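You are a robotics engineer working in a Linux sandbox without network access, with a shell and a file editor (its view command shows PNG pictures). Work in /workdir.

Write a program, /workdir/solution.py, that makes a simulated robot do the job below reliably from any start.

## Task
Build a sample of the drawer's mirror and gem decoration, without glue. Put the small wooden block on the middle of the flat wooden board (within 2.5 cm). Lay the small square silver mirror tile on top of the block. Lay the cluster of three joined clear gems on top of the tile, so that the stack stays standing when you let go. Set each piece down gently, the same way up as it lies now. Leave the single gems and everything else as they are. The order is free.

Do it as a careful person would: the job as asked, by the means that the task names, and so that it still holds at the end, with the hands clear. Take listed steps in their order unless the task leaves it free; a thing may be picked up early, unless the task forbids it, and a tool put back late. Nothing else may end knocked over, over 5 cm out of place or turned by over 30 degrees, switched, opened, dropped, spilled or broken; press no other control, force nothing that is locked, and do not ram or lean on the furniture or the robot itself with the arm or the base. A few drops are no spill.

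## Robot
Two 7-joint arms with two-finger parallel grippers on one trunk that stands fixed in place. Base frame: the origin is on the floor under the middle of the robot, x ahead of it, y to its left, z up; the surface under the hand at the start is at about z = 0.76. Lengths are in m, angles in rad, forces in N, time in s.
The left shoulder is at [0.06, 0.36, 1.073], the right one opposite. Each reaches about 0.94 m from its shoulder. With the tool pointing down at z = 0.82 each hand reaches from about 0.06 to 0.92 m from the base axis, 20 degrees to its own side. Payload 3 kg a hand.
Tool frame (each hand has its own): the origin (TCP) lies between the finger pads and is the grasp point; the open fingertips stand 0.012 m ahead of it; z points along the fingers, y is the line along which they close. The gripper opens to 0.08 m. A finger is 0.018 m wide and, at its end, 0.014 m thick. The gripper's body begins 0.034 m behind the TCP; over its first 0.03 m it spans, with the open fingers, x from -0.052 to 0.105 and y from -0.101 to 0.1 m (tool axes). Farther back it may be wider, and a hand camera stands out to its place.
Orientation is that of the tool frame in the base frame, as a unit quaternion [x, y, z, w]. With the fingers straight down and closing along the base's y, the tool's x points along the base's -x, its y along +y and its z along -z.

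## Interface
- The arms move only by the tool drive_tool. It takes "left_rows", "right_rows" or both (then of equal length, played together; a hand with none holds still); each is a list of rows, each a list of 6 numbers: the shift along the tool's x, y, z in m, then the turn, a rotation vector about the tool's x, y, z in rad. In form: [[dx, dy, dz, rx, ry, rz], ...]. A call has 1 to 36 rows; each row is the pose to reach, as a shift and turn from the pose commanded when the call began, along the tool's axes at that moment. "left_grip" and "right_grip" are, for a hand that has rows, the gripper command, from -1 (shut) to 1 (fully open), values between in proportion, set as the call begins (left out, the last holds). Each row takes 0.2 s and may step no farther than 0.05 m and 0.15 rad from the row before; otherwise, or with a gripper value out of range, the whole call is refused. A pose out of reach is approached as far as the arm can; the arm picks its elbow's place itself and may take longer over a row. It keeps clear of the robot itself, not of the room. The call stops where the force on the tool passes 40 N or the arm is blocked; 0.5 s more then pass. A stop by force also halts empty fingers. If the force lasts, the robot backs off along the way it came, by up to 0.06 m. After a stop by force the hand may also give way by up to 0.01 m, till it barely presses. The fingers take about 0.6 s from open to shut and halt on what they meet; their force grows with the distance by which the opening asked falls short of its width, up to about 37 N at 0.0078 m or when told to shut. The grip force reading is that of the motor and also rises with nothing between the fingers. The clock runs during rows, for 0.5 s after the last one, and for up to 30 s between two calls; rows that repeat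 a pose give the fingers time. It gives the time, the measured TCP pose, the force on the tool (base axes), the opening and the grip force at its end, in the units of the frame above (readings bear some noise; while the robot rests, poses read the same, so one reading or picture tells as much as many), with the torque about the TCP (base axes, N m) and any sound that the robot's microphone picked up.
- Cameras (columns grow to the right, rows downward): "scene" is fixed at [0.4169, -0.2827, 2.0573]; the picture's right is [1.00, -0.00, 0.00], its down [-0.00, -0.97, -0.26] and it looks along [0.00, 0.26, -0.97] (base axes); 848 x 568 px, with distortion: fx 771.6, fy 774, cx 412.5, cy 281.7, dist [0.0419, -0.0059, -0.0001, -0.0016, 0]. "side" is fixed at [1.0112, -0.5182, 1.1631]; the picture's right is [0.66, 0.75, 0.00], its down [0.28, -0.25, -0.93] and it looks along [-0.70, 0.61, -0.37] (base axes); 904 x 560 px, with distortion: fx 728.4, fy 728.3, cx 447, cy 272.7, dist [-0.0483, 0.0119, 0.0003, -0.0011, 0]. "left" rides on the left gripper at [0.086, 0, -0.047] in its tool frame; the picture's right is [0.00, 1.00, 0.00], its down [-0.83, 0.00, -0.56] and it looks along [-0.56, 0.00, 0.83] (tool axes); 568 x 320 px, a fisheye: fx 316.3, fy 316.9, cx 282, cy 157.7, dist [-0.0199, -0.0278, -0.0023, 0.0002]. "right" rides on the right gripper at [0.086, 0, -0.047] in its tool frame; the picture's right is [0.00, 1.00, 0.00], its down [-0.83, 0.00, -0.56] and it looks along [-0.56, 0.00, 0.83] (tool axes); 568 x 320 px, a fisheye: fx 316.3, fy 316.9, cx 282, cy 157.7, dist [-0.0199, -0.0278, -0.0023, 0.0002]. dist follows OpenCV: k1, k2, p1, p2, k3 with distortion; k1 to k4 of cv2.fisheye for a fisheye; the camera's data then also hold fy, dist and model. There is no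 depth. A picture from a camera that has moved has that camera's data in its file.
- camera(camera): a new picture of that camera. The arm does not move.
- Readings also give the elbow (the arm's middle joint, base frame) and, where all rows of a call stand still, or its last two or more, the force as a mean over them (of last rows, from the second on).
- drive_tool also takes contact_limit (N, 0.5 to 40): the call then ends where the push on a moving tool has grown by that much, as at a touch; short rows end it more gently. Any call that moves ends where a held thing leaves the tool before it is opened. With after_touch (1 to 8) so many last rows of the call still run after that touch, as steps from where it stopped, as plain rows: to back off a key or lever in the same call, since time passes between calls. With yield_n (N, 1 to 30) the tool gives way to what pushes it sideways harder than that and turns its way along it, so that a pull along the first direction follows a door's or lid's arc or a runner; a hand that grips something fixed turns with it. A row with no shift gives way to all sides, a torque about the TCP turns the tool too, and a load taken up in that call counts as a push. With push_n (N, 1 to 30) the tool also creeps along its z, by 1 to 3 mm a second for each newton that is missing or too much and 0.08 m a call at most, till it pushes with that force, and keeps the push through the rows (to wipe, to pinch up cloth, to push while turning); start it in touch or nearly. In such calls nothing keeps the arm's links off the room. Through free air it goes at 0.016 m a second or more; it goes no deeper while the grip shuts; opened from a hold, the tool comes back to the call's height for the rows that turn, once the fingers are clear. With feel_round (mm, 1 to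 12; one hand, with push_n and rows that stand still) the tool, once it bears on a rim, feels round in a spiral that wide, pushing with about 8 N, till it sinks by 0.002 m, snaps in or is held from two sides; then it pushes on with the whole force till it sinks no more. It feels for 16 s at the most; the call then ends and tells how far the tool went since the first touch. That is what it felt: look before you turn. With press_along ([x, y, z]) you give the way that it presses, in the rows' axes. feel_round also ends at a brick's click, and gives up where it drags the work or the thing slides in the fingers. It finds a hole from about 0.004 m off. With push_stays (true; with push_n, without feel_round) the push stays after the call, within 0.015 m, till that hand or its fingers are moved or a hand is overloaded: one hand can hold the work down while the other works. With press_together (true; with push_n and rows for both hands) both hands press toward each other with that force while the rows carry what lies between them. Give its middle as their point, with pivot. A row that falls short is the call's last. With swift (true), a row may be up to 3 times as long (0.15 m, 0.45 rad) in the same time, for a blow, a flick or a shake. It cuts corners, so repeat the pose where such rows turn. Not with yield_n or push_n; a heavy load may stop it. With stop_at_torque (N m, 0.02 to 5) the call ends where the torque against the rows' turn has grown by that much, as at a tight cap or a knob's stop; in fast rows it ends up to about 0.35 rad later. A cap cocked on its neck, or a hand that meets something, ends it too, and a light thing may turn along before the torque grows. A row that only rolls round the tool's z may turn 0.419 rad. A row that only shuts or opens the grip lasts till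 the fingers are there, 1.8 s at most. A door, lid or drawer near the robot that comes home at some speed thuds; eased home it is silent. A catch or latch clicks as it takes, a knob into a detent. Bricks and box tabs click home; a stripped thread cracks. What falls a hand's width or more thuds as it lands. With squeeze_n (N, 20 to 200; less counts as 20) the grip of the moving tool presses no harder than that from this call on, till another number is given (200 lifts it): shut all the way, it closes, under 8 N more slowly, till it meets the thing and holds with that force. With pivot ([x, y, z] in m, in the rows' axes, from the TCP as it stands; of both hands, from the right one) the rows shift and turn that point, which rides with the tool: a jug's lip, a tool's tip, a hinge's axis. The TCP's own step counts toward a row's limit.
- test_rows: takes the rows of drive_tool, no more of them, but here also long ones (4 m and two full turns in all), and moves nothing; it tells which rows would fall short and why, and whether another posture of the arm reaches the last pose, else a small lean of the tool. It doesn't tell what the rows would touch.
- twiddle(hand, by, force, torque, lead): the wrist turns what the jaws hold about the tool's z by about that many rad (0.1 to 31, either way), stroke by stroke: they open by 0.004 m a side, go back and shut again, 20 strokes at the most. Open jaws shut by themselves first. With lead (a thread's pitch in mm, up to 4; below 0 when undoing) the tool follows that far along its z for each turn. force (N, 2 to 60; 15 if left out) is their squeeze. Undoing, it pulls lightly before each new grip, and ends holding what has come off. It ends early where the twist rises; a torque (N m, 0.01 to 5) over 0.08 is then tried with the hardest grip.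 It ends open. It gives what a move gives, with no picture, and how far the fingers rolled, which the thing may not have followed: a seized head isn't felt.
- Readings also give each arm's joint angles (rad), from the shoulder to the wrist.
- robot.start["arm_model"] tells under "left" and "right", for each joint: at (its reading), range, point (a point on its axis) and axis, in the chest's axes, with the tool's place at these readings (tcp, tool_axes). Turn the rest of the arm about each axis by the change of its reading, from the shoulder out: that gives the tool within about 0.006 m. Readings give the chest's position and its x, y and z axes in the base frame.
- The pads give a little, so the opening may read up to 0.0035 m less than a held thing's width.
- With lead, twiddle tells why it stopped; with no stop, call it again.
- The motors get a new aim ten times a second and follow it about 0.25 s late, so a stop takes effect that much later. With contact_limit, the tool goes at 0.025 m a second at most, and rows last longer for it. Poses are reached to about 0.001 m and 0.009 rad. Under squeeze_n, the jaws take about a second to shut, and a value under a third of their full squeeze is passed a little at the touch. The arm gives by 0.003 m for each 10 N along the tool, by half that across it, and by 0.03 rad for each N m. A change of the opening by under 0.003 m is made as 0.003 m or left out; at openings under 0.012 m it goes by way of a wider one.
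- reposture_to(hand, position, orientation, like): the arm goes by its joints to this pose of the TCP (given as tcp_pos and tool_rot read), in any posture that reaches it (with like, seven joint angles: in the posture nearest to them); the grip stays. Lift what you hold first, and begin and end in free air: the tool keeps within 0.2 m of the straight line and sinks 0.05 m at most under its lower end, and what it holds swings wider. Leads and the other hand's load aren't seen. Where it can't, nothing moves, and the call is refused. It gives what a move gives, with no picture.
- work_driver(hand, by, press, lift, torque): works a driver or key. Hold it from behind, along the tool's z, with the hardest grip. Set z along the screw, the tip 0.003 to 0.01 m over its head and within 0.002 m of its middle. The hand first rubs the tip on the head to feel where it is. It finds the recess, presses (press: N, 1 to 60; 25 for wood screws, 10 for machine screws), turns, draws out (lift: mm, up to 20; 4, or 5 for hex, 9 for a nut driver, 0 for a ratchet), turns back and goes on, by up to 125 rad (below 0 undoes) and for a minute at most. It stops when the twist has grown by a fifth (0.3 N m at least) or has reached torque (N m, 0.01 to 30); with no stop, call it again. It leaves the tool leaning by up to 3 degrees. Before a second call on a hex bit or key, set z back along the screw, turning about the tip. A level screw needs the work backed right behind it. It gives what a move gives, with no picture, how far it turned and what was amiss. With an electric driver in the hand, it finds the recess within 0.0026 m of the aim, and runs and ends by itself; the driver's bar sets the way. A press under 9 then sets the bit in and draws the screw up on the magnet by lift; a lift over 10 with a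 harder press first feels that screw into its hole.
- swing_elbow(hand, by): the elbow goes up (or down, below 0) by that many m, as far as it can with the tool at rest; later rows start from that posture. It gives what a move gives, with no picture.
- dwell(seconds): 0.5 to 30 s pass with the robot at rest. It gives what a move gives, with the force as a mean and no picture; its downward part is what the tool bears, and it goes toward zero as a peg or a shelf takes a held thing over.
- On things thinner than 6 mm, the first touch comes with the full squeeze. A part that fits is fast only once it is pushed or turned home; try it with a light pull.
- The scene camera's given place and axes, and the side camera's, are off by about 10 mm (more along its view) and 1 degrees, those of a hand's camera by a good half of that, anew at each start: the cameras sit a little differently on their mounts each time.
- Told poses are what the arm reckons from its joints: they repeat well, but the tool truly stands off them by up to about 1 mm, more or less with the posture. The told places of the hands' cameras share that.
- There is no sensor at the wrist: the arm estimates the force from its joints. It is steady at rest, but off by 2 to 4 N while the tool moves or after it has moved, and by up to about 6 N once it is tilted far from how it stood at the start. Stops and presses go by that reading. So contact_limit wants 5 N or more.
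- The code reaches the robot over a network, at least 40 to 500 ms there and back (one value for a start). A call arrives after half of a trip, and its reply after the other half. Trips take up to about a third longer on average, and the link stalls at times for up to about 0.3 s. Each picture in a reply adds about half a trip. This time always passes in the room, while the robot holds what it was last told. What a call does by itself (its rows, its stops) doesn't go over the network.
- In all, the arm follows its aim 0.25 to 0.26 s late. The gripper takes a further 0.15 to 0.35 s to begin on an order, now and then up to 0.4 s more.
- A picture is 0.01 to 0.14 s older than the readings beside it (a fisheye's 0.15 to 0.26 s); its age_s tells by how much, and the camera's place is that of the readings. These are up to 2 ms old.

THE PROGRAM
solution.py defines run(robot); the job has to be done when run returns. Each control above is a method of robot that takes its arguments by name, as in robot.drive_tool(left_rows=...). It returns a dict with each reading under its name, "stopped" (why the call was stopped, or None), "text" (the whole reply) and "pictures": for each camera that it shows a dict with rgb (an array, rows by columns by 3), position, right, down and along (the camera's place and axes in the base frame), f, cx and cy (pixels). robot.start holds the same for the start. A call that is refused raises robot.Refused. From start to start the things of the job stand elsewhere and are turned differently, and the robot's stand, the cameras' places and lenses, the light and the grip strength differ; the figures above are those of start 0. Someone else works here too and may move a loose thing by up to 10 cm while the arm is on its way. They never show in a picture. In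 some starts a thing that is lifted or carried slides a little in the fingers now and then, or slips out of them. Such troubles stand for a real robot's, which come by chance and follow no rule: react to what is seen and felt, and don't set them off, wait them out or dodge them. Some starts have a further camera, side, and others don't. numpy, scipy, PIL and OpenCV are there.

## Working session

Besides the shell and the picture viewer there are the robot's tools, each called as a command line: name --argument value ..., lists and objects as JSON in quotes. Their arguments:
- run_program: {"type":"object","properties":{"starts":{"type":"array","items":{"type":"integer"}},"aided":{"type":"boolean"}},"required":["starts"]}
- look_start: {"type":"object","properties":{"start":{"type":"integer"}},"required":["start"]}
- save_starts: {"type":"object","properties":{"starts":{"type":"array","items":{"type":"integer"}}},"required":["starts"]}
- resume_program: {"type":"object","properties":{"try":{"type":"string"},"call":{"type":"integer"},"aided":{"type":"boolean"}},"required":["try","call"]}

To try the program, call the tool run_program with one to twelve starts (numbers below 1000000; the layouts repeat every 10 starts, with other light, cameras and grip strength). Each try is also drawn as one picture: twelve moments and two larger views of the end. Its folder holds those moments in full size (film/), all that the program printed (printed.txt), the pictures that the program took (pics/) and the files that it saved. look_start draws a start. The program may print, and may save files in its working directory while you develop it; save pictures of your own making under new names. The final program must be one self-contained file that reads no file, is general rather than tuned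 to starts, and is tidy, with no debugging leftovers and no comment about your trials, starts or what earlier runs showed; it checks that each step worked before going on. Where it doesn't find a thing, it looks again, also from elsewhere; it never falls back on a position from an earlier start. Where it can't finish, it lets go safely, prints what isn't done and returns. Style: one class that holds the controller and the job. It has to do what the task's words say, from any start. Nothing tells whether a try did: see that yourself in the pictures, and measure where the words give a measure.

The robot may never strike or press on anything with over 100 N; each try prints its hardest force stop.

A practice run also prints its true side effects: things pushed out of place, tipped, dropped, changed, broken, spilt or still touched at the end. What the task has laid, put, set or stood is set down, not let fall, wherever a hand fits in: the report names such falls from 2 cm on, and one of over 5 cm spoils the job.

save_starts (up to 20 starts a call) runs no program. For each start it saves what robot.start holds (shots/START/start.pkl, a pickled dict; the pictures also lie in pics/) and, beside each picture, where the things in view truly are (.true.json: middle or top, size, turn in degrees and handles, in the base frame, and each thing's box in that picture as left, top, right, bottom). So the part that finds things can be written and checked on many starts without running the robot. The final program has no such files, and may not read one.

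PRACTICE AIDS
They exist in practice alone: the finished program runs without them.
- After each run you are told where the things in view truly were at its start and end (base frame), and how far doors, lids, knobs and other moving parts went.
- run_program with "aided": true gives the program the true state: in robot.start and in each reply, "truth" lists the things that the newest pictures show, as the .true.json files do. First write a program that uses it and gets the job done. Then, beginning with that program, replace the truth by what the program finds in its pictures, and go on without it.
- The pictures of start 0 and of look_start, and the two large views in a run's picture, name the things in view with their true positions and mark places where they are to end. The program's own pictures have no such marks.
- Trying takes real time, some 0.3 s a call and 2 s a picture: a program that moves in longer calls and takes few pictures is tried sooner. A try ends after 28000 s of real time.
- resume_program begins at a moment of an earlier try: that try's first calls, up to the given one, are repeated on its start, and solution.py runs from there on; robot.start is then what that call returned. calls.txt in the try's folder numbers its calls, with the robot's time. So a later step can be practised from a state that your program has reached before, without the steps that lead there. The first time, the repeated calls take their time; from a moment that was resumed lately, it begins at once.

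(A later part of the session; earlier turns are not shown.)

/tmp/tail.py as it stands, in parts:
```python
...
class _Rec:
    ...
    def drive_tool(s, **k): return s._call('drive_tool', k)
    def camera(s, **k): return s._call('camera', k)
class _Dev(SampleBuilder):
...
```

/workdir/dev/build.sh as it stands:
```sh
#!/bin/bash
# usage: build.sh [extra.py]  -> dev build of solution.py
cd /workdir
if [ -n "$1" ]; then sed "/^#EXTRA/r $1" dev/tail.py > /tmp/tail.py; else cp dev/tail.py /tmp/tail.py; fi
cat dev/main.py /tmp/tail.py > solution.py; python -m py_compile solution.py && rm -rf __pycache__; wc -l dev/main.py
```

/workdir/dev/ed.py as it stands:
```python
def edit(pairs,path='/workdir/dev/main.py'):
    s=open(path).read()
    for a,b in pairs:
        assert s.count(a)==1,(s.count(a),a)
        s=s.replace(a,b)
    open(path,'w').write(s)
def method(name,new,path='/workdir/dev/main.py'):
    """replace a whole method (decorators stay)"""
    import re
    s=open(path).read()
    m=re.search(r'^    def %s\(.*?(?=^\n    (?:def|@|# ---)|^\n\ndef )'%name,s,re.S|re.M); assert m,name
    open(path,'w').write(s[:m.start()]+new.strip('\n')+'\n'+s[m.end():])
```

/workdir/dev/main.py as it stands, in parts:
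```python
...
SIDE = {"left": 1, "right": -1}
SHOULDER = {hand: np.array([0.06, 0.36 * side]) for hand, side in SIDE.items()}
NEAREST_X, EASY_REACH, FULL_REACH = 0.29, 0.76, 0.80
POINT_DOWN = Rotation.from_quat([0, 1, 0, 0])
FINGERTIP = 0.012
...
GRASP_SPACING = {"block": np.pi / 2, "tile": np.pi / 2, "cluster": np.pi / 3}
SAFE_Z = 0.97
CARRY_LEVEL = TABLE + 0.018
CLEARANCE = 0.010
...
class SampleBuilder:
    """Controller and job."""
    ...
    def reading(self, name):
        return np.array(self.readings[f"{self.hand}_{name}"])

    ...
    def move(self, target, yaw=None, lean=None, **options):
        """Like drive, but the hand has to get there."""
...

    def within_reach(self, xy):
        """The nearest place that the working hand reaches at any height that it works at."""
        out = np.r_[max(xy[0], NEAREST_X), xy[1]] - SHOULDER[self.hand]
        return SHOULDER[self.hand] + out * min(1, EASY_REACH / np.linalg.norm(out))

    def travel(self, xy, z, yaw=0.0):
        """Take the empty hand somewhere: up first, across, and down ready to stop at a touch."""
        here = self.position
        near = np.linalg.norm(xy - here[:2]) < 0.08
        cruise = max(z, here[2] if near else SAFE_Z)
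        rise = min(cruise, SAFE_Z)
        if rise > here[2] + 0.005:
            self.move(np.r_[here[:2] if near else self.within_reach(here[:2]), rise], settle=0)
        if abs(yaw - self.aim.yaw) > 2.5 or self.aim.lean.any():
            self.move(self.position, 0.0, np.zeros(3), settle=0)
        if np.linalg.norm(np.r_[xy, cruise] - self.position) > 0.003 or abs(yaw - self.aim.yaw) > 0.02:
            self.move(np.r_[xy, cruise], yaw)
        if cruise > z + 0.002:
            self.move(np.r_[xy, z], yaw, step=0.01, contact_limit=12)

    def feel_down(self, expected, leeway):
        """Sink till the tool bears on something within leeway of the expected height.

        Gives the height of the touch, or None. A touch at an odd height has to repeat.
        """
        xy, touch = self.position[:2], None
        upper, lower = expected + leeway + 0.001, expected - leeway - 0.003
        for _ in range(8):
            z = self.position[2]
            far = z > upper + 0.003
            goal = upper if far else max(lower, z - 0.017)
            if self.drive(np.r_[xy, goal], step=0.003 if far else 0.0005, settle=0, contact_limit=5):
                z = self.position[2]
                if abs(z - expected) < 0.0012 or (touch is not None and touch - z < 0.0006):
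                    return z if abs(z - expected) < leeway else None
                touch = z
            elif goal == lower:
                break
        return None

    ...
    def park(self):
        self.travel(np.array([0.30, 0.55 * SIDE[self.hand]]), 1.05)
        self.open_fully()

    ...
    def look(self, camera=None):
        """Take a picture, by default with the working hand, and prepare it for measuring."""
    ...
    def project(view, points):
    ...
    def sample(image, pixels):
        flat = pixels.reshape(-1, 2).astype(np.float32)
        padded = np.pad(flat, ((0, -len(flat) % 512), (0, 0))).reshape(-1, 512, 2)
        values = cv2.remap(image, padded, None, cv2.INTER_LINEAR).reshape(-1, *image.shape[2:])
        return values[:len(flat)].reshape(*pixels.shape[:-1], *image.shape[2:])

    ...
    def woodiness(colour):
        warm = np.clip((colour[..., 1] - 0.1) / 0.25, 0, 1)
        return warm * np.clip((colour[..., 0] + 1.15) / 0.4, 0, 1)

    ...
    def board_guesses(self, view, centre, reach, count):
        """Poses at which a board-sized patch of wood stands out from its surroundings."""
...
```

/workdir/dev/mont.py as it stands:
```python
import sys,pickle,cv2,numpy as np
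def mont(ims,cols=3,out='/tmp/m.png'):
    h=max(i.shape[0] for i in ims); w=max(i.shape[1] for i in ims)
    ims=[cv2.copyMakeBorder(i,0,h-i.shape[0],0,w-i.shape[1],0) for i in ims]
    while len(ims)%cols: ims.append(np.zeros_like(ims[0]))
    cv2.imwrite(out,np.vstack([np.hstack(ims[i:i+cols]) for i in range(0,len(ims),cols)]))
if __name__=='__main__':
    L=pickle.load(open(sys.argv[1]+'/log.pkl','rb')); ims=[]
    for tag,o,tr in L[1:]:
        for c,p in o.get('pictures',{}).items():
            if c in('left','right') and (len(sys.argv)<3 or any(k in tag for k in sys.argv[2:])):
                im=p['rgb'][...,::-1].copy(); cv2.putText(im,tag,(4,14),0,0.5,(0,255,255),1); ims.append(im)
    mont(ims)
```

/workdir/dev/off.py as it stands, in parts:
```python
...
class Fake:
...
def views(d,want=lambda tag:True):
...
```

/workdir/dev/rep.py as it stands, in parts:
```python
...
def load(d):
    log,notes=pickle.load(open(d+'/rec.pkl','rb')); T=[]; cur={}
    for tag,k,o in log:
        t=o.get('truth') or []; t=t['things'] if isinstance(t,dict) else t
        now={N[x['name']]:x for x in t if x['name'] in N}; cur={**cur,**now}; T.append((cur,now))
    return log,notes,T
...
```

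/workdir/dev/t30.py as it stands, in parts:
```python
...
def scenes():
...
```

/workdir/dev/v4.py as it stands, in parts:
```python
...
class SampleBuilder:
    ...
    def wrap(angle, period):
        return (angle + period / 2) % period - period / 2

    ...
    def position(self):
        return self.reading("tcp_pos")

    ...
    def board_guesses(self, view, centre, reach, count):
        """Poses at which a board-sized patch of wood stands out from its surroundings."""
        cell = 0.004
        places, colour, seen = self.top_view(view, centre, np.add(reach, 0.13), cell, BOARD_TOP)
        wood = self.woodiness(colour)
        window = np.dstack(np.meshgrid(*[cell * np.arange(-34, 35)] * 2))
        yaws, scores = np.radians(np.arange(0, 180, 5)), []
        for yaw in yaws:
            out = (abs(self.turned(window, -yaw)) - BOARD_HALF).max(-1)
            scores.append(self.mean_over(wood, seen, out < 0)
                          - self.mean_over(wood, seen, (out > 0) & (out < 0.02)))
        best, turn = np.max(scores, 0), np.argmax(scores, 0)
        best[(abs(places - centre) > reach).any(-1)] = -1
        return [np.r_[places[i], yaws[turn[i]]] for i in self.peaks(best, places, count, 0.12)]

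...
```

```bash
cd /workdir/dev; cat > t31.py <<'E'
import sys; sys.path.insert(0,'/workdir/dev')
from off import *
S=pickle.load(open('/tmp/scenes.pkl','rb')); ims=[]
for n,s,o,t in S:
    r=Fake(); r.start={}; r.reply=o; b=M.SampleBuilder(r); v=b.look('scene')
    px=b.project(v,np.r_[t,0.769][None]+np.random.uniform(-.03,.03,(200,3))*[1,1,0])
    c=np.median(b.sample(v.colour,px),0); w=np.median(b.sample(v.warmth,px))
    print(n[-7:],c[:2],'%.2f'%w,end='; ')
    if n in('025_start62','009_start12'):
        ims.append(cv2.resize((255*b.woodiness(v.colour)).astype(np.uint8),(600,400))); print('\n',b.neutral, b.board_guesses(v,M.WORK_CENTRE,M.WORK_REACH,5),t)
cv2.imwrite('/tmp/m.png',np.hstack(ims))
E
python t31.py
```

```text
_start2 [-0.06  0.36] 0.50; _start2 [-0.06  0.36] 0.50; _start4 [-0.07  0.35] 0.49; start10 [-0.06  0.44] 0.44; start11 [-0.22  0.47] 0.47; start12 [-0.06  0.19] 0.26; 
 {'scene': np.float32(0.0)} [array([0.26, 0.3 , 1.57]), array([0.51, 0.3 , 1.57]), array([0.51, 0.54, 1.57]), array([0.67, 0.04, 2.79]), array([ 0.51, -0.6 ,  1.57])] [0.67 0.03]
start13 [-0.03  0.46] 0.46; start14 [-0.08  0.38] 0.51; start15 [-0.03  0.41] 0.55; start16 [-0.07  0.49] 0.67; start17 [-0.08  0.36] 0.50; start18 [-0.08  0.41] 0.45; start19 [-0.07  0.38] 0.52; start20 [-0.18  0.46] 0.46; start23 [-0.09  0.3 ] 0.41; start26 [-0.15  0.45] 0.45; start28 [-0.07  0.44] 0.55; start29 [-0.1   0.35] 0.49; _start0 [-0.08  0.47] 0.47; _start1 [-0.18  0.44] 0.44; _start3 [-0.    0.46] 0.56; _start5 [-0.02  0.36] 0.50; _start7 [-0.05  0.46] 0.46; _start8 [-0.11  0.39] 0.55; _start2 [-0.06  0.37] 0.51; _start4 [-0.07  0.36] 0.49; _start6 [-0.09  0.47] 0.47; _start9 [-0.11  0.47] 0.57; tart105 [-0.09  0.32] 0.44; start40 [-0.07  0.31] 0.43; start41 [-0.13  0.44] 0.59; start43 [-0.12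  0.45] 0.63; start45 [0.   0.48] 0.58; start47 [-0.05  0.44] 0.60; start48 [-0.13  0.46] 0.46; start50 [-0.04  0.47] 0.47; start52 [-0.03  0.37] 0.44; start53 [-0.06  0.33] 0.45; start54 [-0.02  0.42] 0.44; start55 [-0.1   0.35] 0.48; start56 [-0.1   0.45] 0.45; start57 [-0.06  0.4 ] 0.50; start58 [-0.1   0.48] 0.48; start59 [-0.08  0.35] 0.46; start65 [-0.09  0.4 ] 0.56; start60 [-0.02  0.36] 0.50; start61 [-0.2   0.47] 0.47; start62 [-0.06  0.18] 0.25; 
 {'scene': np.float32(0.0)} [array([0.25, 0.2 , 1.57]), array([0.5 , 0.26, 1.57]), array([ 0.26, -0.21,  1.57]), array([0.25, 0.32, 1.57]), array([0.5 , 0.42, 1.57])] [0.67 0.03]
```

View /tmp/m.png

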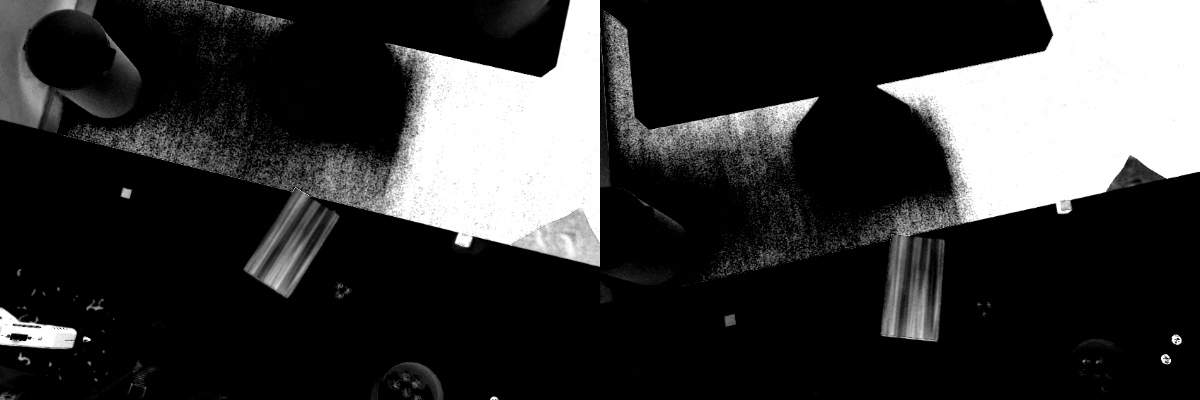

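```bash
cd /workdir/dev; cat > e31.py <<'E'
from ed import *
edit([
('''        wood = self.woodiness(colour)
        window = np.dstack(np.meshgrid(*[cell * np.arange(-34, 35)] * 2))
''','''        wood = np.sqrt(self.woodiness(colour)) * np.exp(1.5 * np.minimum(colour[..., 0] + 0.1, 0))
        window = np.dstack(np.meshgrid(*[cell * np.arange(-34, 35)] * 2))
'''),
('"""Poses at which a board-sized patch of wood stands out from its surroundings."""','"""Poses at which a board-sized patch of light wood stands out from its surroundings."""'),
])
E
python e31.py; cat > t32.py <<'E'
import sys,glob; sys.path.insert(0,'/workdir/dev')
from off import *
import v4
S=pickle.load(open('/tmp/scenes.pkl','rb'))
print('scene',end=' ')
for n,s,o,t in S:
    r=Fake(); r.start={}; r.reply=o; b=M.SampleBuilder(r); v=b.look('scene')
    G=b.board_guesses(v,M.WORK_CENTRE,M.WORK_REACH,3); k=[int(np.linalg.norm(g[:2]-t)<0.05) for g in G]
    if k[0]!=1: print(n,k,end='; ')
print()
E0,E1=[],[]
for d in sorted(glob.glob('/workdir/runs/01[129]*')+glob.glob('/workdir/runs/02[2-5]*'))[::2]:
    try:
        for i,tag,b,v,t,now in views(d,lambda tag:'find_board' in tag or 'carry' in tag):
            if 'board' not in t or np.linalg.norm(b.position[:2]-b.board[:2])>0.15 or i>200: continue
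            c=b.board[:2]+[.03,-.04]; e=[]
            for K in (v4.SampleBuilder,M.SampleBuilder):
                g=K.board_guesses(b,v,c,0.16 if 'find' in tag else .12,1)[0]; e.append((1000*np.linalg.norm(g[:2]-b.board[:2]),np.degrees(abs(b.wrap(g[2]-b.board[2],np.pi))),'carry' in tag))
            E0.append(e[0]); E1.append(e[1])
    except Exception as x: print(d,x)
for E in (E0,E1):
    E=np.array(E)
    for c in (0,1): print(c,(E[:,2]==c).sum(),np.percentile(E[E[:,2]==c,0],[50,90,98,100]),np.percentile(E[E[:,2]==c,1],[50,90,98,100]))
E
timeout 570 python t32.py
```

```text
scene 
/workdir/runs/023_start55 [Errno 2] No such file or directory: '/workdir/runs/023_start55/rec.pkl'
0 190 [2.   2.   4.47 4.47] [2. 2. 2. 4.]
1 43 [ 2.   15.41 38.62 70.46] [2. 2. 3. 3.]
0 190 [2.   4.47 4.47 4.47] [2. 2. 2. 4.]
1 43 [ 2.   25.3  70.23 74.43] [2.  2.8 4.  4. ]
```

```bash
cd /workdir/dev; cat > e32.py <<'E'
from ed import *
edit([
('''    def within_reach(self, xy):
''','''    def within_reach(self, xy, reach=EASY_REACH):
'''),
('out * min(1, EASY_REACH / np.linalg.norm(out))\n','''out * min(1, reach / np.linalg.norm(out))

    def untwist(self):
        """Swing the arm back into its first posture, high up and clear of the room."""
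        self.move(np.r_[self.within_reach(self.position[:2], 0.55), PARK_Z], 0.0)
        try:
            self.readings = self.robot.reposture_to(
                hand=self.hand, position=self.position.tolist(), orientation=self.reading("tool_rot").tolist(),
                like=list(self.robot.start[f"{self.hand}_joint angles"]))
        except self.robot.Refused:
            print(f"The {self.hand} arm stays in its twisted posture.")
'''),
('''            self.move(self.position, 0.0, np.zeros(3), settle=0)
        if np.linalg''','''            self.move(self.position, 0.0, np.zeros(3), settle=0)
        if z >= SAFE_Z and self.held is None and abs(self.reading("joint angles")[2]) > MAX_ARM_ROLL:
            self.untwist()
        if np.linalg'''),
('SAFE_Z = 0.97\n','SAFE_Z, PARK_Z = 0.97, 1.05\nMAX_ARM_ROLL = 1.3\n'),
('0.55 * SIDE[self.hand]]), 1.05)','0.55 * SIDE[self.hand]]), PARK_Z)'),
])
E
python e32.py; sed -i "s/    def camera(s, \*\*k): return s._call('camera', k)/&\n    def reposture_to(s, **k): return s._call('reposture_to', k)/" tail.py; cat > x_twist.py <<'E'
    def board_guesses(s,view,centre,reach,count):
        if view.camera=='scene' and s.board is None: return [np.array(p) for p in ((.25,.2,0),(.3,.45,0),(.26,-.21,0),(.3,-.45,0),(.3,-.1,0))]
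        return super().board_guesses(view,centre,reach,count)
E
./build.sh dev/x_twist.py; python - <<'E'
import sys; sys.path.insert(0,'/workdir/dev')
from rep import *
log,notes,T=load('../runs/025_start62'); print(type(log[0][2]['left_joint angles']),type(log[0][2]['left_joint angles'][0]))
E
```

```text
1202 dev/main.py
<class 'list'> <class 'float'>
```

run_program --starts '[72,68]' --aided true

```text
start 72: the program ran to its end; ended at 296 s after 178 calls; force stops 0; side effects: none; picture: runs/026_start72/film.png
truly, at the start (base frame, m): wooden block middle [0.584, 0.368, 0.772], turned -97.0 degrees; trial board middle [0.673, 0.028, 0.764], turned 162.0 degrees; mirror tile middle [0.657, -0.335, 0.761], turned 90.0 degrees; gem cluster middle [0.748, 0.151, 0.763], turned 76.0 degrees; clear gem middle [0.878, 0.313, 0.767], turned -137.0 degrees; clear gem middle [0.886, 0.338, 0.767], turned 154.0 degrees; clear gem middle [0.899, 0.297, 0.767], turned -8.0 degrees; white dish middle [0.905, 0.325, 0.773], turned -90.0 degrees; clear gem middle [0.907, 0.321, 0.767], turned -133.0 degrees; clear gem middle [0.914, 0.343, 0.767], turned -67.0 degrees; clear gem middle [0.935, 0.327, 0.767], turned -128.0 degrees; black gem middle [0.882, 0.455, 0.767], turned 67.0 degrees; orange gem middle [0.88, 0.492, 0.767], turned 91.0 degrees
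truly, at the end (base frame, m): wooden block middle [0.674, 0.028, 0.781], turned -90.0 degrees; trial board middle [0.673, 0.028, 0.764], turned 162.0 degrees; mirror tile middle [0.671, 0.028, 0.794], turned 90.0 degrees; gem cluster middle [0.675, 0.026, 0.798], turned 59.0 degrees
truly, parts that move: glue gun switch slides from 0 (shut) to 10 (open) mm: 0 at the start, 0 to 0 on the way, 0 at the end; glue gun trigger slides from 0 (shut) to 14 (open) mm: -0 at the start, -0 to -0 on the way, -0 at the end
Done: block, tile and cluster stand stacked on the middle of the board.
calls 179 pics 48 cpu 17

start 68: the program ran to its end; ended at 344 s after 206 calls; force stops 0; side effects: none; picture: runs/026_start68/film.png
truly, at the start (base frame, m): wooden block middle [0.319, 0.321, 0.772], turned -165.0 degrees; trial board middle [0.445, -0.16, 0.764], turned 129.0 degrees; mirror tile middle [0.378, -0.315, 0.761], turned 59.0 degrees; gem cluster middle [0.456, 0.261, 0.763], turned -35.0 degrees; black gem middle [0.582, 0.355, 0.767], turned 67.0 degrees; clear gem middle [0.586, 0.238, 0.767], turned 154.0 degrees; clear gem middle [0.614, 0.243, 0.767], turned -67.0 degrees; orange gem middle [0.609, 0.359, 0.767], turned -83.0 degrees; white dish middle [0.605, 0.225, 0.773], turned -90.0 degrees; blue dish middle [0.605, 0.375, 0.773], turned -90.0 degrees; clear gem middle [0.607, 0.221, 0.767], turned -133.0 degrees; black gem middle [0.602, 0.381, 0.767], turned -136.0 degrees; clear gem middle [0.635, 0.227, 0.767], turned -128.0 degrees; black gem middle [0.629, 0.373, 0.767], turned 165.0 degrees; clear gem middle [0.578, 0.213, 0.767], turned -137.0 degrees; orange gem middle [0.58, 0.392, 0.767], turned 91.0 degrees
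truly, at the end (base frame, m): wooden block middle [0.444, -0.161, 0.781], turned -180.0 degrees; trial board middle [0.445, -0.16, 0.764], turned 129.0 degrees; mirror tile middle [0.446, -0.161, 0.794], turned 91.0 degrees; gem cluster middle [0.444, -0.163, 0.798], turned -59.0 degrees; glue stick middle [0.655, -0.552, 0.893], turned -90.0 degrees; green dish middle [0.605, 0.525, 0.773], turned -90.0 degrees; hot glue gun middle [0.655, -0.528, 0.832], turned 90.0 degrees; orange gem middle [0.58, 0.392, 0.767], turned 91.0 degrees; glue gun trigger middle [0.655, -0.53, 0.808], slid to -0.0 (shut 0.0, open 0.014); black gem middle [0.582, 0.355, 0.767], turned 67.0 degrees; black gem middle [0.602, 0.381, 0.767], turned -136.0 degrees; blue gem middle [0.613, 0.402, 0.767], turned -90.0 degrees
truly, parts that move: glue gun switch slides from 0 (shut) to 10 (open) mm: 0 at the start, 0 to 0 on the way, 0 at the end; glue gun trigger slides from 0 (shut) to 14 (open) mm: -0 at the start, -0 to -0 on the way, -0 at the end; second right small parts cabinet drawer slides from 0 (shut) to 125 (open) mm: 0 at the start, 0 to 0 on the way, 0 at the end; top right small parts cabinet drawer slides from 0 (shut) to 125 (open) mm: 0 at the start, 0 to 0 on the way, 0 at the end; third right small parts cabinet drawer slides from 0 (shut) to 125 (open) mm: 0 at the start, 0 to 0 on the way, 0 at the end
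Looking for the block: the left hand does not reach [0.32 0.32 0.9 ].
Done: block, tile and cluster stand stacked on the middle of the board.
calls 207 pics 60 cpu 28
```

```bash
cd /workdir/dev; cat > jt.py <<'E'
import sys; sys.path.insert(0,'/workdir/dev')
from rep import *
np.set_printoptions(precision=2,suppress=True,linewidth=200)
log,notes,T=load(sys.argv[1]); i0,i1=map(int,sys.argv[2:4])
for i,(tag,k,o) in enumerate(log):
    if i0<=i<=i1 and 'time_s' in o and 'set_opening' not in tag:
        h=k.get('hand') or ('left' if 'left_rows' in k else 'right')
        print(i,o['time_s'],tag[-26:],h[0],np.array(o[h+'_tcp_pos']),np.array(o[h+'_joint angles']),'' if 'short' not in o.get('text','') else o['text'][:200])
E
python jt.py ../runs/026_start68 1 90; python jt.py ../runs/026_start72 1 200 | grep -B1 untwist
```

```text
1 3.0 park/travel/move r [ 0.3  -0.55  1.05] [-0.23 -0.84 -0.42  2.8  -0.34  1.16 -0.38] 
2 5.8 survey/park/travel/move l [0.3  0.55 1.05] [-0.31 -0.81 -0.35  2.81 -0.27  1.14 -0.43] 
4 9.1 find_board/travel/move l [0.29 0.2  0.97] [ 1.2  -0.9  -0.7   2.98 -0.63  1.03  1.07] 
6 13.3 find_board/travel/move l [0.29 0.45 0.97] [-1.26 -1.44  1.02  3.01  1.01  1.51 -1.15] 
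8 15.3 oose_hand/park/travel/move l [0.3  0.55 1.05] [-1.68 -1.19  0.86  2.74  0.79  1.47 -1.38] 
9 18.2 find_board/travel/move r [ 0.29 -0.21  0.97] [ 1.19 -0.95 -0.73  2.99 -0.67  1.07  1.08] 
11 22.7 find_board/travel/move r [ 0.29 -0.45  0.97] [-1.27 -1.44  1.02  3.01  1.01  1.51 -1.16] 
13 25.8 find_board/travel/move r [ 0.29 -0.12  0.97] [-0.44 -1.43  1.22  2.75  1.19  1.58 -0.07] time_s: 25.8
left_tcp_pos: [0.3, 0.5501, 1.0497]
left_tool_rot: [0.0, 1.0, 0.001, 0.002]
left_ft_force: [-0.5, 1.1, 0.3]
left_torque: [0.02, 0.1, 0.04]
left_width: 0.08
left_gripper_force: 0.1
left_jo
14 27.5 find_board/travel/move r [ 0.29 -0.1   0.97] [-0.24 -0.98  1.13  2.75  0.95  1.18  0.14] 
16 29.6 oard/calibrate/travel/move r [ 0.41 -0.08  0.97] [-0.7  -0.65  1.35  2.47  0.78  1.    0.11] 
17 31.2 oard/calibrate/travel/move r [ 0.41 -0.08  0.95] [-0.74 -0.63  1.42  2.48  0.8   0.94  0.1 ] 
19 32.4 oard/calibrate/travel/move r [ 0.41 -0.08  0.97] [-0.7  -0.64  1.35  2.47  0.78  0.99  0.11] 
20 34.0 oard/calibrate/travel/move r [ 0.41 -0.24  0.97] [-0.67 -0.69  1.05  2.7   0.73  0.98 -0.21] 
21 35.6 oard/calibrate/travel/move r [ 0.41 -0.23  0.95] [-0.7  -0.64  1.11  2.72  0.75  0.9  -0.21] 
23 36.8 oard/calibrate/travel/move r [ 0.41 -0.23  0.97] [-0.67 -0.68  1.05  2.7   0.73  0.96 -0.2 ] 
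24 39.4 oard/calibrate/travel/move r [ 0.43 -0.14  0.97] [-0.83 -0.84  1.32  2.52  0.93  1.12  0.85] 
25 41.7 oard/calibrate/travel/move r [ 0.43 -0.14  0.93] [-0.89 -0.8   1.45  2.54  0.99  1.02  0.83] 
27 46.3 oard/calibrate/travel/move r [ 0.44 -0.18  0.93] [-0.75 -0.38  1.25  2.61  0.55  0.73 -0.95] 
29 49.4 oard/calibrate/travel/move r [ 0.44 -0.16  0.93] [-0.88 -0.58  1.41  2.56  0.8   0.86 -0.09] 
30 52.9 oard/calibrate/travel/move r [ 0.44 -0.16  0.86] [-1.18 -0.52  1.79  2.57  0.9   0.66 -0.15] 
32 56.8 oose_hand/park/travel/move r [ 0.44 -0.16  0.97] [-0.77 -0.63  1.25  2.54  0.75  0.96 -0.07] 
33 59.8 oose_hand/park/travel/move r [ 0.3  -0.55  1.05] [-1.01 -0.81  0.33  2.81  0.26  1.14 -0.89] 
34 64.5 rch/find_board/travel/move l [ 0.42 -0.16  0.97] [-1.09 -1.39  1.48  1.76  1.37  1.63  0.29] 
36 66.4 oard/calibrate/travel/move l [ 0.41 -0.08  0.97] [-0.98 -1.39  1.43  2.02  1.35  1.62  0.12] 
37 68.0 oard/calibrate/travel/move l [ 0.41 -0.08  0.95] [-0.98 -1.4   1.47  2.04  1.37  1.59  0.12] 
39 69.2 oard/calibrate/travel/move l [ 0.41 -0.08  0.97] [-0.98 -1.39  1.43  2.02  1.35  1.62  0.12] 
40 70.8 oard/calibrate/travel/move l [ 0.41 -0.23  0.97] [-1.2  -1.38  1.52  1.49  1.39  1.64  0.44] 
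41 72.4 oard/calibrate/travel/move l [ 0.41 -0.23  0.95] [-1.19 -1.41  1.54  1.51  1.41  1.61  0.44] 
43 73.5 oard/calibrate/travel/move l [ 0.42 -0.23  0.97] [-1.2  -1.38  1.52  1.48  1.38  1.64  0.45] 
44 76.1 oard/calibrate/travel/move l [ 0.43 -0.14  0.97] [-1.09 -1.32  1.51  1.81  1.32  1.57 -0.77] 
45 78.4 oard/calibrate/travel/move l [ 0.43 -0.14  0.93] [-1.09 -1.36  1.56  1.83  1.37  1.53 -0.77] 
47 83.0 oard/calibrate/travel/move l [ 0.44 -0.18  0.93] [-1.17 -1.45  1.53  1.67  1.44  1.59  1.3 ] 
49 86.1 oard/calibrate/travel/move l [ 0.44 -0.16  0.93] [-1.14 -1.41  1.55  1.74  1.41  1.57  0.27] 
50 89.7 oard/calibrate/travel/move l [ 0.44 -0.16  0.86] [-1.14 -1.44  1.68  1.76  1.45  1.44  0.26] 
52 91.5 ay/find/search/travel/move l [ 0.44 -0.16  0.97] [-1.14 -1.31  1.53  1.72  1.32  1.58  0.28] 
53 93.0 search/travel/untwist/move l [ 0.38 -0.08  1.05] [-0.9  -1.25  1.32  1.99  1.18  1.66  0.19] 
54 96.7 find/search/travel/untwist l [ 0.38 -0.08  1.05] [ 0.76  0.03  0.18  2.09 -0.01  1.02  0.94] 
55 100.3 ay/find/search/travel/move l [0.29 0.31 0.97] [ 1.1  -1.49 -1.01  3.03 -1.01  1.55  1.01] 
57 102.8 ose_in/confirm/travel/move l [0.31 0.37 0.97] [ 0.9  -1.49 -1.04  3.   -1.04  1.57  0.78] 
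59 104.4 ose_in/confirm/travel/move l [0.31 0.28 0.97] [ 1.21 -1.33 -1.01  2.98 -0.99  1.41  1.08] 
61 105.8 ose_in/confirm/travel/move l [0.32 0.32 0.97] [ 1.09 -1.39 -1.05  2.97 -1.02  1.48  0.94] 
62 107.4 ose_in/confirm/travel/move l [0.32 0.32 0.95] [ 1.07 -1.36 -1.13  3.   -1.11  1.42  0.94] time_s: 107.4
left_tcp_pos: [0.3177, 0.3202, 0.9451]
left_tool_rot: [0.001, 1.0, 0.0, -0.003]
left_ft_force: [-0.1, 0.5, -0.1]
left_torque: [0.0, 0.04, -0.04]
left_width: 0.08
left_gripper_force: 0.0

63 108.1 ose_in/confirm/travel/move l [0.32 0.32 0.94] [ 1.07 -1.36 -1.13  3.   -1.11  1.42  0.94] time_s: 108.1
left_tcp_pos: [0.3178, 0.3204, 0.945]
left_tool_rot: [0.001, 1.0, 0.0, -0.002]
left_ft_force: [0.0, 0.7, 0.1]
left_torque: [-0.04, 0.05, -0.02]
left_width: 0.08
left_gripper_force: 0.1
l
64 108.9 ay/find/search/travel/move l [0.32 0.32 0.97] [ 1.09 -1.39 -1.04  2.98 -1.02  1.48  0.94] 
65 113.2 ay/find/search/travel/move l [0.77 0.09 0.97] [ 0.78  0.92 -0.7   1.11  0.57  1.3   0.13] 
67 115.4 ose_in/confirm/travel/move l [0.79 0.14 0.97] [ 0.72  0.93 -0.74  1.11  0.6   1.31  0.05] 
69 117.0 ose_in/confirm/travel/move l [0.76 0.06 0.97] [ 0.82  0.92 -0.71  1.11  0.57  1.29  0.17] 
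71 121.4 oose_hand/park/travel/move l [0.3  0.55 1.05] [ 0.34 -1.19 -0.86  2.74 -0.79  1.46  0.04] 
72 123.6 ay/find/search/travel/move r [ 0.34 -0.32  0.97] [-0.53 -0.94  0.8   2.96  0.72  1.07 -0.38] 
74 126.9 oose_hand/park/travel/move r [ 0.3  -0.55  1.05] [-1.01 -0.81  0.33  2.81  0.26  1.13 -0.9 ] 
75 132.0 ay/find/search/travel/move l [0.77 0.1  0.97] [ 0.81  0.94 -0.79  1.12  0.64  1.31  0.08] 
77 136.2 ay/find/search/travel/move l [0.43 0.13 0.97] [ 1.6  -0.35 -1.05  2.55 -0.41  0.81  0.87] 
79 139.7 ay/find/search/travel/move l [0.43 0.4  0.97] [ 0.97 -0.78 -1.11  2.7  -0.82  1.04  0.51] 
81 144.1 ay/find/search/travel/move l [0.59 0.13 0.97] [ 2.44 -0.49 -1.95  2.06 -0.56  0.97  0.78] 
83 147.1 search/travel/untwist/move l [0.56 0.14 1.05] [ 2.12 -0.32 -1.62  2.08 -0.37  1.07  0.68] 
84 150.9 find/search/travel/untwist l [0.56 0.14 1.05] [ 0.61  0.03 -0.2   2.1   0.    1.02  0.41] 
85 153.8 ay/find/search/travel/move l [0.59 0.4  0.97] [ 0.33  0.09 -0.41  2.24  0.05  0.82 -0.11] 
87 158.3 ay/find/search/travel/move l [0.29 0.13 0.97] [ 0.7  -0.56  0.09  2.89  0.07  0.81  0.73] 
89 161.6 ose_in/confirm/travel/move l [0.29 0.28 0.97] [ 1.17 -1.42 -0.99  3.03 -0.99  1.47  1.08] 
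16 30.8 find_board/travel/move r [ 0.43 -0.13  0.97] [-0.78 -0.7   1.31  2.51  0.81  1.02 -0.04] 
18 32.6 _board/travel/untwist/move r [ 0.43 -0.13  1.05] [-0.69 -0.77  1.11  2.41  0.72  1.23 -0.01] 
19 35.2 find_board/travel/untwist r [ 0.43 -0.13  1.05] [ 0.45 -0.31  0.1   2.47  0.04  0.99  0.53] 
--
60 106.6 ay/find/search/travel/move l [0.67 0.02 0.97] [-1.75 -1.35  1.56  1.45  1.35  1.61 -0.07] 
61 108.4 search/travel/untwist/move l [0.54 0.09 1.05] [-1.35 -1.3   1.3   1.98  1.22  1.71 -0.25] 
62 111.9 find/search/travel/untwist l [0.54 0.09 1.05] [ 0.19  0.03  0.32  2.09 -0.01  1.02  0.52] 
```

```bash
cd /workdir/dev; sed -i "s/'' if 'short' not in o.get('text','') else o\['text'\]\[:200\]/' '.join(l[:260] for l in o.get('text','').split('\\\\n') if 'short' in l)/" jt.py; python jt.py ../runs/026_start68 62 63;  python jt.py ../runs/026_start68 89 112; echo; python jt.py ../runs/024_start58 20 42; echo; python jt.py ../runs/019_start48 20 42 | head -12
```

```text
62 107.4 ose_in/confirm/travel/move l [0.32 0.32 0.95] [ 1.07 -1.36 -1.13  3.   -1.11  1.42  0.94] left hand out of reach, approached as far as the arm can: row 3 (row 3: the arm would meet the robot's body; short by 0.005 m and 0.0 rad)
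63 108.1 ose_in/confirm/travel/move l [0.32 0.32 0.94] [ 1.07 -1.36 -1.13  3.   -1.11  1.42  0.94] left hand out of reach, approached as far as the arm can: row 1 (row 1: the arm would meet the robot's body; short by 0.009 m and 0.0 rad)
89 161.6 ose_in/confirm/travel/move l [0.29 0.28 0.97] [ 1.17 -1.42 -0.99  3.03 -0.99  1.47  1.08] 
91 163.4 ose_in/confirm/travel/move l [0.29 0.19 0.97] [ 1.54 -1.17 -1.01  2.92 -0.95  1.29  1.35] 
93 167.8 ay/find/search/travel/move l [0.29 0.4  0.97] [-1.12 -1.66  1.07  3.03  1.08  1.71 -1.02] 
95 170.0 ose_in/confirm/travel/move l [0.31 0.37 0.97] [-0.99 -1.55  1.07  3.    1.08  1.62 -0.85] 
97 171.6 ose_in/confirm/travel/move l [0.31 0.28 0.97] [-0.65 -1.47  1.08  2.96  1.07  1.55 -0.5 ] 
99 173.1 ose_in/confirm/travel/move l [0.32 0.32 0.97] [-0.79 -1.41  1.05  2.97  1.03  1.49 -0.65] 
100 176.6 ose_in/confirm/travel/move l [0.32 0.32 0.9 ] [-0.78 -1.3   1.32  3.03  1.29  1.33 -0.66] 
102 178.2 lay/pick/travel/move l [0.32 0.32 0.9 ] [-0.79 -1.34  1.33  3.02  1.3   1.37 -0.41] 
103 183.0 lay/pick/travel/move l [0.32 0.32 0.8 ] [-0.95 -1.22  1.79  2.99  1.73  1.18 -0.52] 
106 186.5 lay/pick/move l [0.32 0.32 0.8 ] [-0.95 -1.22  1.79  2.98  1.73  1.18 -0.52] 
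107 189.3 lay/pick/move l [0.32 0.32 0.78] [-1.   -1.21  1.87  2.96  1.81  1.16 -0.54] 
110 192.6 arry_block/move_piece/move l [0.32 0.32 0.8 ] [-0.96 -1.2   1.79  2.98  1.74  1.17 -0.52] 
111 197.0 arry_block/move_piece/move l [ 0.41 -0.03  0.8 ] [-1.   -1.3   1.83  2.18  1.48  1.2   0.02] 

20 41.6 oard/calibrate/travel/move l [ 0.44 -0.16  0.86] [ 0.56  0.6   0.41  1.85 -0.34  0.76  1.16] 
22 47.2 ay/find/search/travel/move l [ 0.44 -0.16  0.97] [ 0.52  0.43  0.47  1.8  -0.23  0.97  1.09] 
23 51.2 ay/find/search/travel/move l [0.29 0.33 0.97] [-0.79 -1.62  1.06  3.03  1.06  1.67 -0.7 ] 
25 54.3 ose_in/confirm/travel/move l [0.31 0.37 0.97] [-0.93 -1.46  1.03  3.    1.02  1.53 -0.81] 
27 56.5 ose_in/confirm/travel/move l [0.31 0.27 0.97] [-0.67 -1.49  1.09  2.96  1.09  1.57 -0.51] 
29 58.5 ose_in/confirm/travel/move l [0.32 0.32 0.97] [-0.81 -1.43  1.07  2.96  1.05  1.51 -0.66] 
30 62.3 ose_in/confirm/travel/move l [0.32 0.32 0.9 ] [-0.79 -1.33  1.33  3.03  1.31  1.36 -0.68] 
32 64.5 lay/pick/travel/move l [0.32 0.32 0.9 ] [-0.81 -1.35  1.34  3.03  1.32  1.38 -0.43] 
33 69.3 lay/pick/travel/move l [0.32 0.32 0.8 ] [-0.95 -1.24  1.79  2.98  1.73  1.21 -0.53] 
36 73.3 lay/pick/move l [0.32 0.32 0.8 ] [-0.96 -1.24  1.78  2.98  1.73  1.21 -0.52] 
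37 76.3 lay/pick/move l [0.32 0.32 0.79] [-1.   -1.24  1.87  2.96  1.81  1.2  -0.54] 
40 80.5 lay/move_piece/move l [0.32 0.32 0.8 ] [-0.96 -1.23  1.8   2.98  1.74  1.2  -0.52] 
41 85.3 lay/move_piece/move l [ 0.41 -0.05  0.8 ] [-1.02 -1.32  1.82  2.13  1.48  1.22  0.39] 

20 36.0 oard/calibrate/travel/move l [ 0.43 -0.16  0.86] [ 0.57  0.61  0.41  1.84 -0.34  0.77  1.16] 
22 40.1 lay/find/travel/move l [ 0.44 -0.16  0.97] [ 0.53  0.43  0.47  1.8  -0.23  0.96  1.09] 
23 44.0 lay/find/travel/move l [0.3  0.34 0.97] [-0.76 -1.4   0.98  3.03  0.97  1.46 -0.66] 
25 46.3 ose_in/confirm/travel/move l [0.31 0.36 0.97] [-0.84 -1.35  0.97  3.02  0.95  1.41 -0.75] 
27 47.9 ose_in/confirm/travel/move l [0.31 0.28 0.97] [-0.63 -1.43  1.06  2.96  1.05  1.51 -0.48] 
29 49.2 ose_in/confirm/travel/move l [0.32 0.32 0.97] [-0.77 -1.36  1.03  2.98  1.01  1.45 -0.62] 
30 52.8 ose_in/confirm/travel/move l [0.32 0.32 0.9 ] [-0.77 -1.24  1.3   3.03  1.26  1.28 -0.65] 
32 54.3 lay/pick/travel/move l [0.32 0.32 0.9 ] [-0.78 -1.28  1.31  3.03  1.28  1.31 -0.41] 
33 59.0 lay/pick/travel/move l [0.32 0.32 0.8 ] [-0.96 -1.21  1.8   2.98  1.74  1.18 -0.54] 
36 62.9 lay/pick/move l [0.32 0.32 0.8 ] [-0.97 -1.21  1.8   2.98  1.73  1.17 -0.52] 
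37 65.4 lay/pick/move l [0.32 0.32 0.78] [-1.   -1.21  1.87  2.96  1.8   1.16 -0.54] 
40 68.4 arry_block/move_piece/move l [0.32 0.32 0.8 ] [-0.97 -1.2   1.8   2.98  1.74  1.17 -0.52] 
```

```bash
cd /workdir/dev; cat > e33.py <<'E'
from ed import *
edit([
('''    def within_reach(self, xy, reach=EASY_REACH):
''','''    def within_reach(self, xy):
'''),
('out * min(1, reach / np.linalg.norm(out))\n','out * min(1, EASY_REACH / np.linalg.norm(out))\n'),
('''        if z >= SAFE_Z and self.held is None and abs(self.reading("joint angles")[2]) > MAX_ARM_ROLL:
            self.untwist()
''',''),
('''    def travel(self, xy, z, yaw=0.0):
''','''    def fly(self, xy, z, yaw):
'''),
('NEAREST_X, EASY_REACH, FULL_REACH = 0.29, 0.76, 0.80\n','NEAREST_X = 0.29\nCRAMPED_REACH, EASY_REACH, FULL_REACH = 0.40, 0.76, 0.80\n'),
('''    def feel_down(self, expected, leeway):
''','''    def swing_arm(self, like):
        """High up and clear of the room, bring the arm into the posture nearest to these angles."""
        self.fly(np.array([0.50, 0.25 * SIDE[self.hand]]), PARK_Z, 0.0)
        try:
            self.readings = self.robot.reposture_to(
                hand=self.hand, position=self.position.tolist(),
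                orientation=self.reading("tool_rot").tolist(), like=np.asarray(like).tolist())
        except self.robot.Refused:
            print(f"The {self.hand} arm has to keep its posture.")

    def travel(self, xy, z, yaw=0.0):
        """Like fly, but minding the elbow.

        Near the shoulder it has to lie to one side, and maybe only one will do; elsewhere it
        is kept upright, away from the joints' limits.
        """
        cramped = np.linalg.norm(xy - SHOULDER[self.hand]) < CRAMPED_REACH
        twisted = abs(self.reading("joint angles")[2]) > MAX_ARM_ROLL
        if twisted and not cramped and z >= SAFE_Z and self.held is None:
            self.swing_arm(self.robot.start[f"{self.hand}_joint angles"])
        try:
            self.fly(xy, z, yaw)
        except RuntimeError:
            if self.readings["stopped"] or not cramped:
                raise
            self.swing_arm(self.reading("joint angles") * [-1, 1, -1, 1, -1, 1, -1])
            self.fly(xy, z, yaw)

    def feel_down(self, expected, leeway):
'''),
])
s=open('main.py').read(); a=s.index('    def untwist'); b=s.index('    def fly'); open('main.py','w').write(s[:a]+s[b:])
E
python e33.py; cat > x_near.py <<'E'
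    def build(s):
        s.hand='right'; s.park(); s.hand='left'; s.park()
        for hand in('left','right'):
            s.hand=hand; k=SIDE[hand]
            for y in (.22,.32,.42):
              for x,via in ((.29,(.45,.12)),(.29,(.45,.52)),(.35,(.45,.52 if y>.3 else .12))):
                n=len(s.robot.log)
                try:
                    s.travel(np.array(via)*[1,k],SAFE_Z); s.travel(np.array([x,y*k]),SAFE_Z); j=s.reading('joint angles')[2]; s.travel(np.array([x,y*k]),.90); s.travel(np.array([x,y*k]),.815,.7); s.travel(np.array([x,y*k]),.815,-.7); r='ok'
                except RuntimeError as e: r=str(e)
                print(hand,x,y,via[1],r,'%.1f>%.1f'%(j,s.reading('joint angles')[2]),sum('like' in l[1] for l in s.robot.log[n:]))
            s.park()
E
./build.sh dev/x_near.py; sed -n '/def within_reach/,/def feel_down/p' main.py | head -30
```

```text
1219 dev/main.py
    def within_reach(self, xy):
        """The nearest place that the working hand reaches at any height that it works at."""
        out = np.r_[max(xy[0], NEAREST_X), xy[1]] - SHOULDER[self.hand]
        return SHOULDER[self.hand] + out * min(1, EASY_REACH / np.linalg.norm(out))

    def fly(self, xy, z, yaw):
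        """Take the empty hand somewhere: up first, across, and down ready to stop at a touch."""
        here = self.position
        near = np.linalg.norm(xy - here[:2]) < 0.08
        cruise = max(z, here[2] if near else SAFE_Z)
        rise = min(cruise, SAFE_Z)
        if rise > here[2] + 0.005:
            self.move(np.r_[here[:2] if near else self.within_reach(here[:2]), rise], settle=0)
        if abs(yaw - self.aim.yaw) > 2.5 or self.aim.lean.any():
            self.move(self.position, 0.0, np.zeros(3), settle=0)
        if np.linalg.norm(np.r_[xy, cruise] - self.position) > 0.003 or abs(yaw - self.aim.yaw) > 0.02:
            self.move(np.r_[xy, cruise], yaw)
        if cruise > z + 0.002:
            self.move(np.r_[xy, z], yaw, step=0.01, contact_limit=12)

    def swing_arm(self, like):
        """High up and clear of the room, bring the arm into the posture nearest to these angles."""
        self.fly(np.array([0.50, 0.25 * SIDE[self.hand]]), PARK_Z, 0.0)
        try:
            self.readings = self.robot.reposture_to(
                hand=self.hand, position=self.position.tolist(),
                orientation=self.reading("tool_rot").tolist(), like=np.asarray(like).tolist())
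        except self.robot.Refused:
            print(f"The {self.hand} arm has to keep its posture.")
```

run_program --starts '[72]' --aided true

```text
start 72: the program ran to its end; ended at 364 s after 160 calls; force stops 0; side effects: none; picture: runs/027_start72/film.png
truly, at the start (base frame, m): wooden block middle [0.584, 0.368, 0.772], turned -97.0 degrees; trial board middle [0.673, 0.028, 0.764], turned 162.0 degrees; mirror tile middle [0.657, -0.335, 0.761], turned 90.0 degrees; gem cluster middle [0.748, 0.151, 0.763], turned 76.0 degrees; clear gem middle [0.878, 0.313, 0.767], turned -137.0 degrees; clear gem middle [0.886, 0.338, 0.767], turned 154.0 degrees; clear gem middle [0.899, 0.297, 0.767], turned -8.0 degrees; white dish middle [0.905, 0.325, 0.773], turned -90.0 degrees; clear gem middle [0.907, 0.321, 0.767], turned -133.0 degrees; clear gem middle [0.914, 0.343, 0.767], turned -67.0 degrees; clear gem middle [0.935, 0.327, 0.767], turned -128.0 degrees; black gem middle [0.882, 0.455, 0.767], turned 67.0 degrees; orange gem middle [0.88, 0.492, 0.767], turned 91.0 degrees
truly, at the end (base frame, m): wooden block middle [0.584, 0.368, 0.772], turned -97.0 degrees; trial board middle [0.673, 0.028, 0.764], turned 162.0 degrees; mirror tile middle [0.657, -0.335, 0.761], turned 90.0 degrees; gem cluster middle [0.748, 0.151, 0.763], turned 76.0 degrees
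left 0.29 0.22 0.12 ok 0.4>1.7 0
left 0.29 0.22 0.52 ok 0.5>1.7 1
left 0.35 0.22 0.12 ok 0.2>0.4 1
left 0.29 0.32 0.12 the left hand does not reach [0.29 0.32 0.9 ] 1.1>-1.1 1
left 0.29 0.32 0.52 the left hand does not reach [0.29 0.32 0.9 ] -1.1>1.1 1
left 0.35 0.32 0.52 ok 1.1>1.7 0
left 0.29 0.42 0.12 the left hand does not reach [0.29 0.42 0.9 ] -1.0>1.2 2
left 0.29 0.42 0.52 the left hand does not reach [0.29 0.42 0.9 ] 1.0>-1.1 1
left 0.35 0.42 0.52 the left hand does not reach [0.29 0.42 0.97] 1.0>-1.1 0
right 0.29 0.22 0.12 ok 0.5>1.7 0
right 0.29 0.22 0.52 ok 0.5>1.7 1
right 0.35 0.22 0.12 ok 0.2>-0.0 1
right 0.29 0.32 0.12 the right hand does not reach [ 0.29 -0.32  0.9 ] -1.1>1.1 1
right 0.29 0.32 0.52 the right hand does not reach [ 0.29 -0.32  0.9 ] 1.1>-1.1 1
right 0.35 0.32 0.52 ok -1.1>-1.1 0
right 0.29 0.42 0.12 the right hand does not reach [ 0.29 -0.42  0.9 ] -1.0>1.2 1
right 0.29 0.42 0.52 the right hand does not reach [ 0.29 -0.42  0.9 ] 1.0>-1.1 1
right 0.35 0.42 0.52 ok -1.1>-1.2 0
Not done: the block, tile, cluster could not be put in place.
calls 161 pics 0 cpu 0
```

```bash
cd /workdir/dev; cat > e34.py <<'E'
from ed import *
edit([
('''        return SHOULDER[self.hand] + out * min(1, EASY_REACH / np.linalg.norm(out))
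''','''        distance = np.linalg.norm(out)
        return SHOULDER[self.hand] + out * np.clip(distance, LEAST_REACH, EASY_REACH) / distance
'''),
('CRAMPED_REACH, EASY_REACH, FULL_REACH = 0.40, 0.76, 0.80\n','LEAST_REACH, CRAMPED_REACH, EASY_REACH, FULL_REACH = 0.26, 0.40, 0.76, 0.80\n'),
])
E
python e34.py; cat > x_near.py <<'E'
    def build(s):
        s.hand='right'; s.park(); s.hand='left'; s.park()
        for hand in('left','right'):
            s.hand=hand; k=SIDE[hand]
            for x,y in ((.32,-.32),(.29,-.30),(.29,-.36),(.29,-.40),(.32,.32),(.31,.36),(.33,.36),(.31,.40),(.30,.28)):
                n=len(s.robot.log); j=0
                try:
                    s.travel(np.array([.45,.1*np.sign(y)])*[1,k],SAFE_Z); s.travel(np.array([x,y*k]),SAFE_Z); j=s.reading('joint angles')[2]; s.travel(np.array([x,y*k]),.90); s.travel(np.array([x,y*k]),.815,.7); s.travel(np.array([x,y*k]),.815,-.7); s.travel(np.array([x,y*k]),.775,0.); r='ok'
                except RuntimeError as e: r=str(e)+' '.join(l[60:160] for l in s.readings['text'].split('\n') if 'short' in l)
                print(hand,x,y,r,'%.1f>%.1f'%(j,s.reading('joint angles')[2]),sum('like' in l[1] for l in s.robot.log[n:]))
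            s.park()
E
./build.sh dev/x_near.py
```

```text
1220 dev/main.py
```

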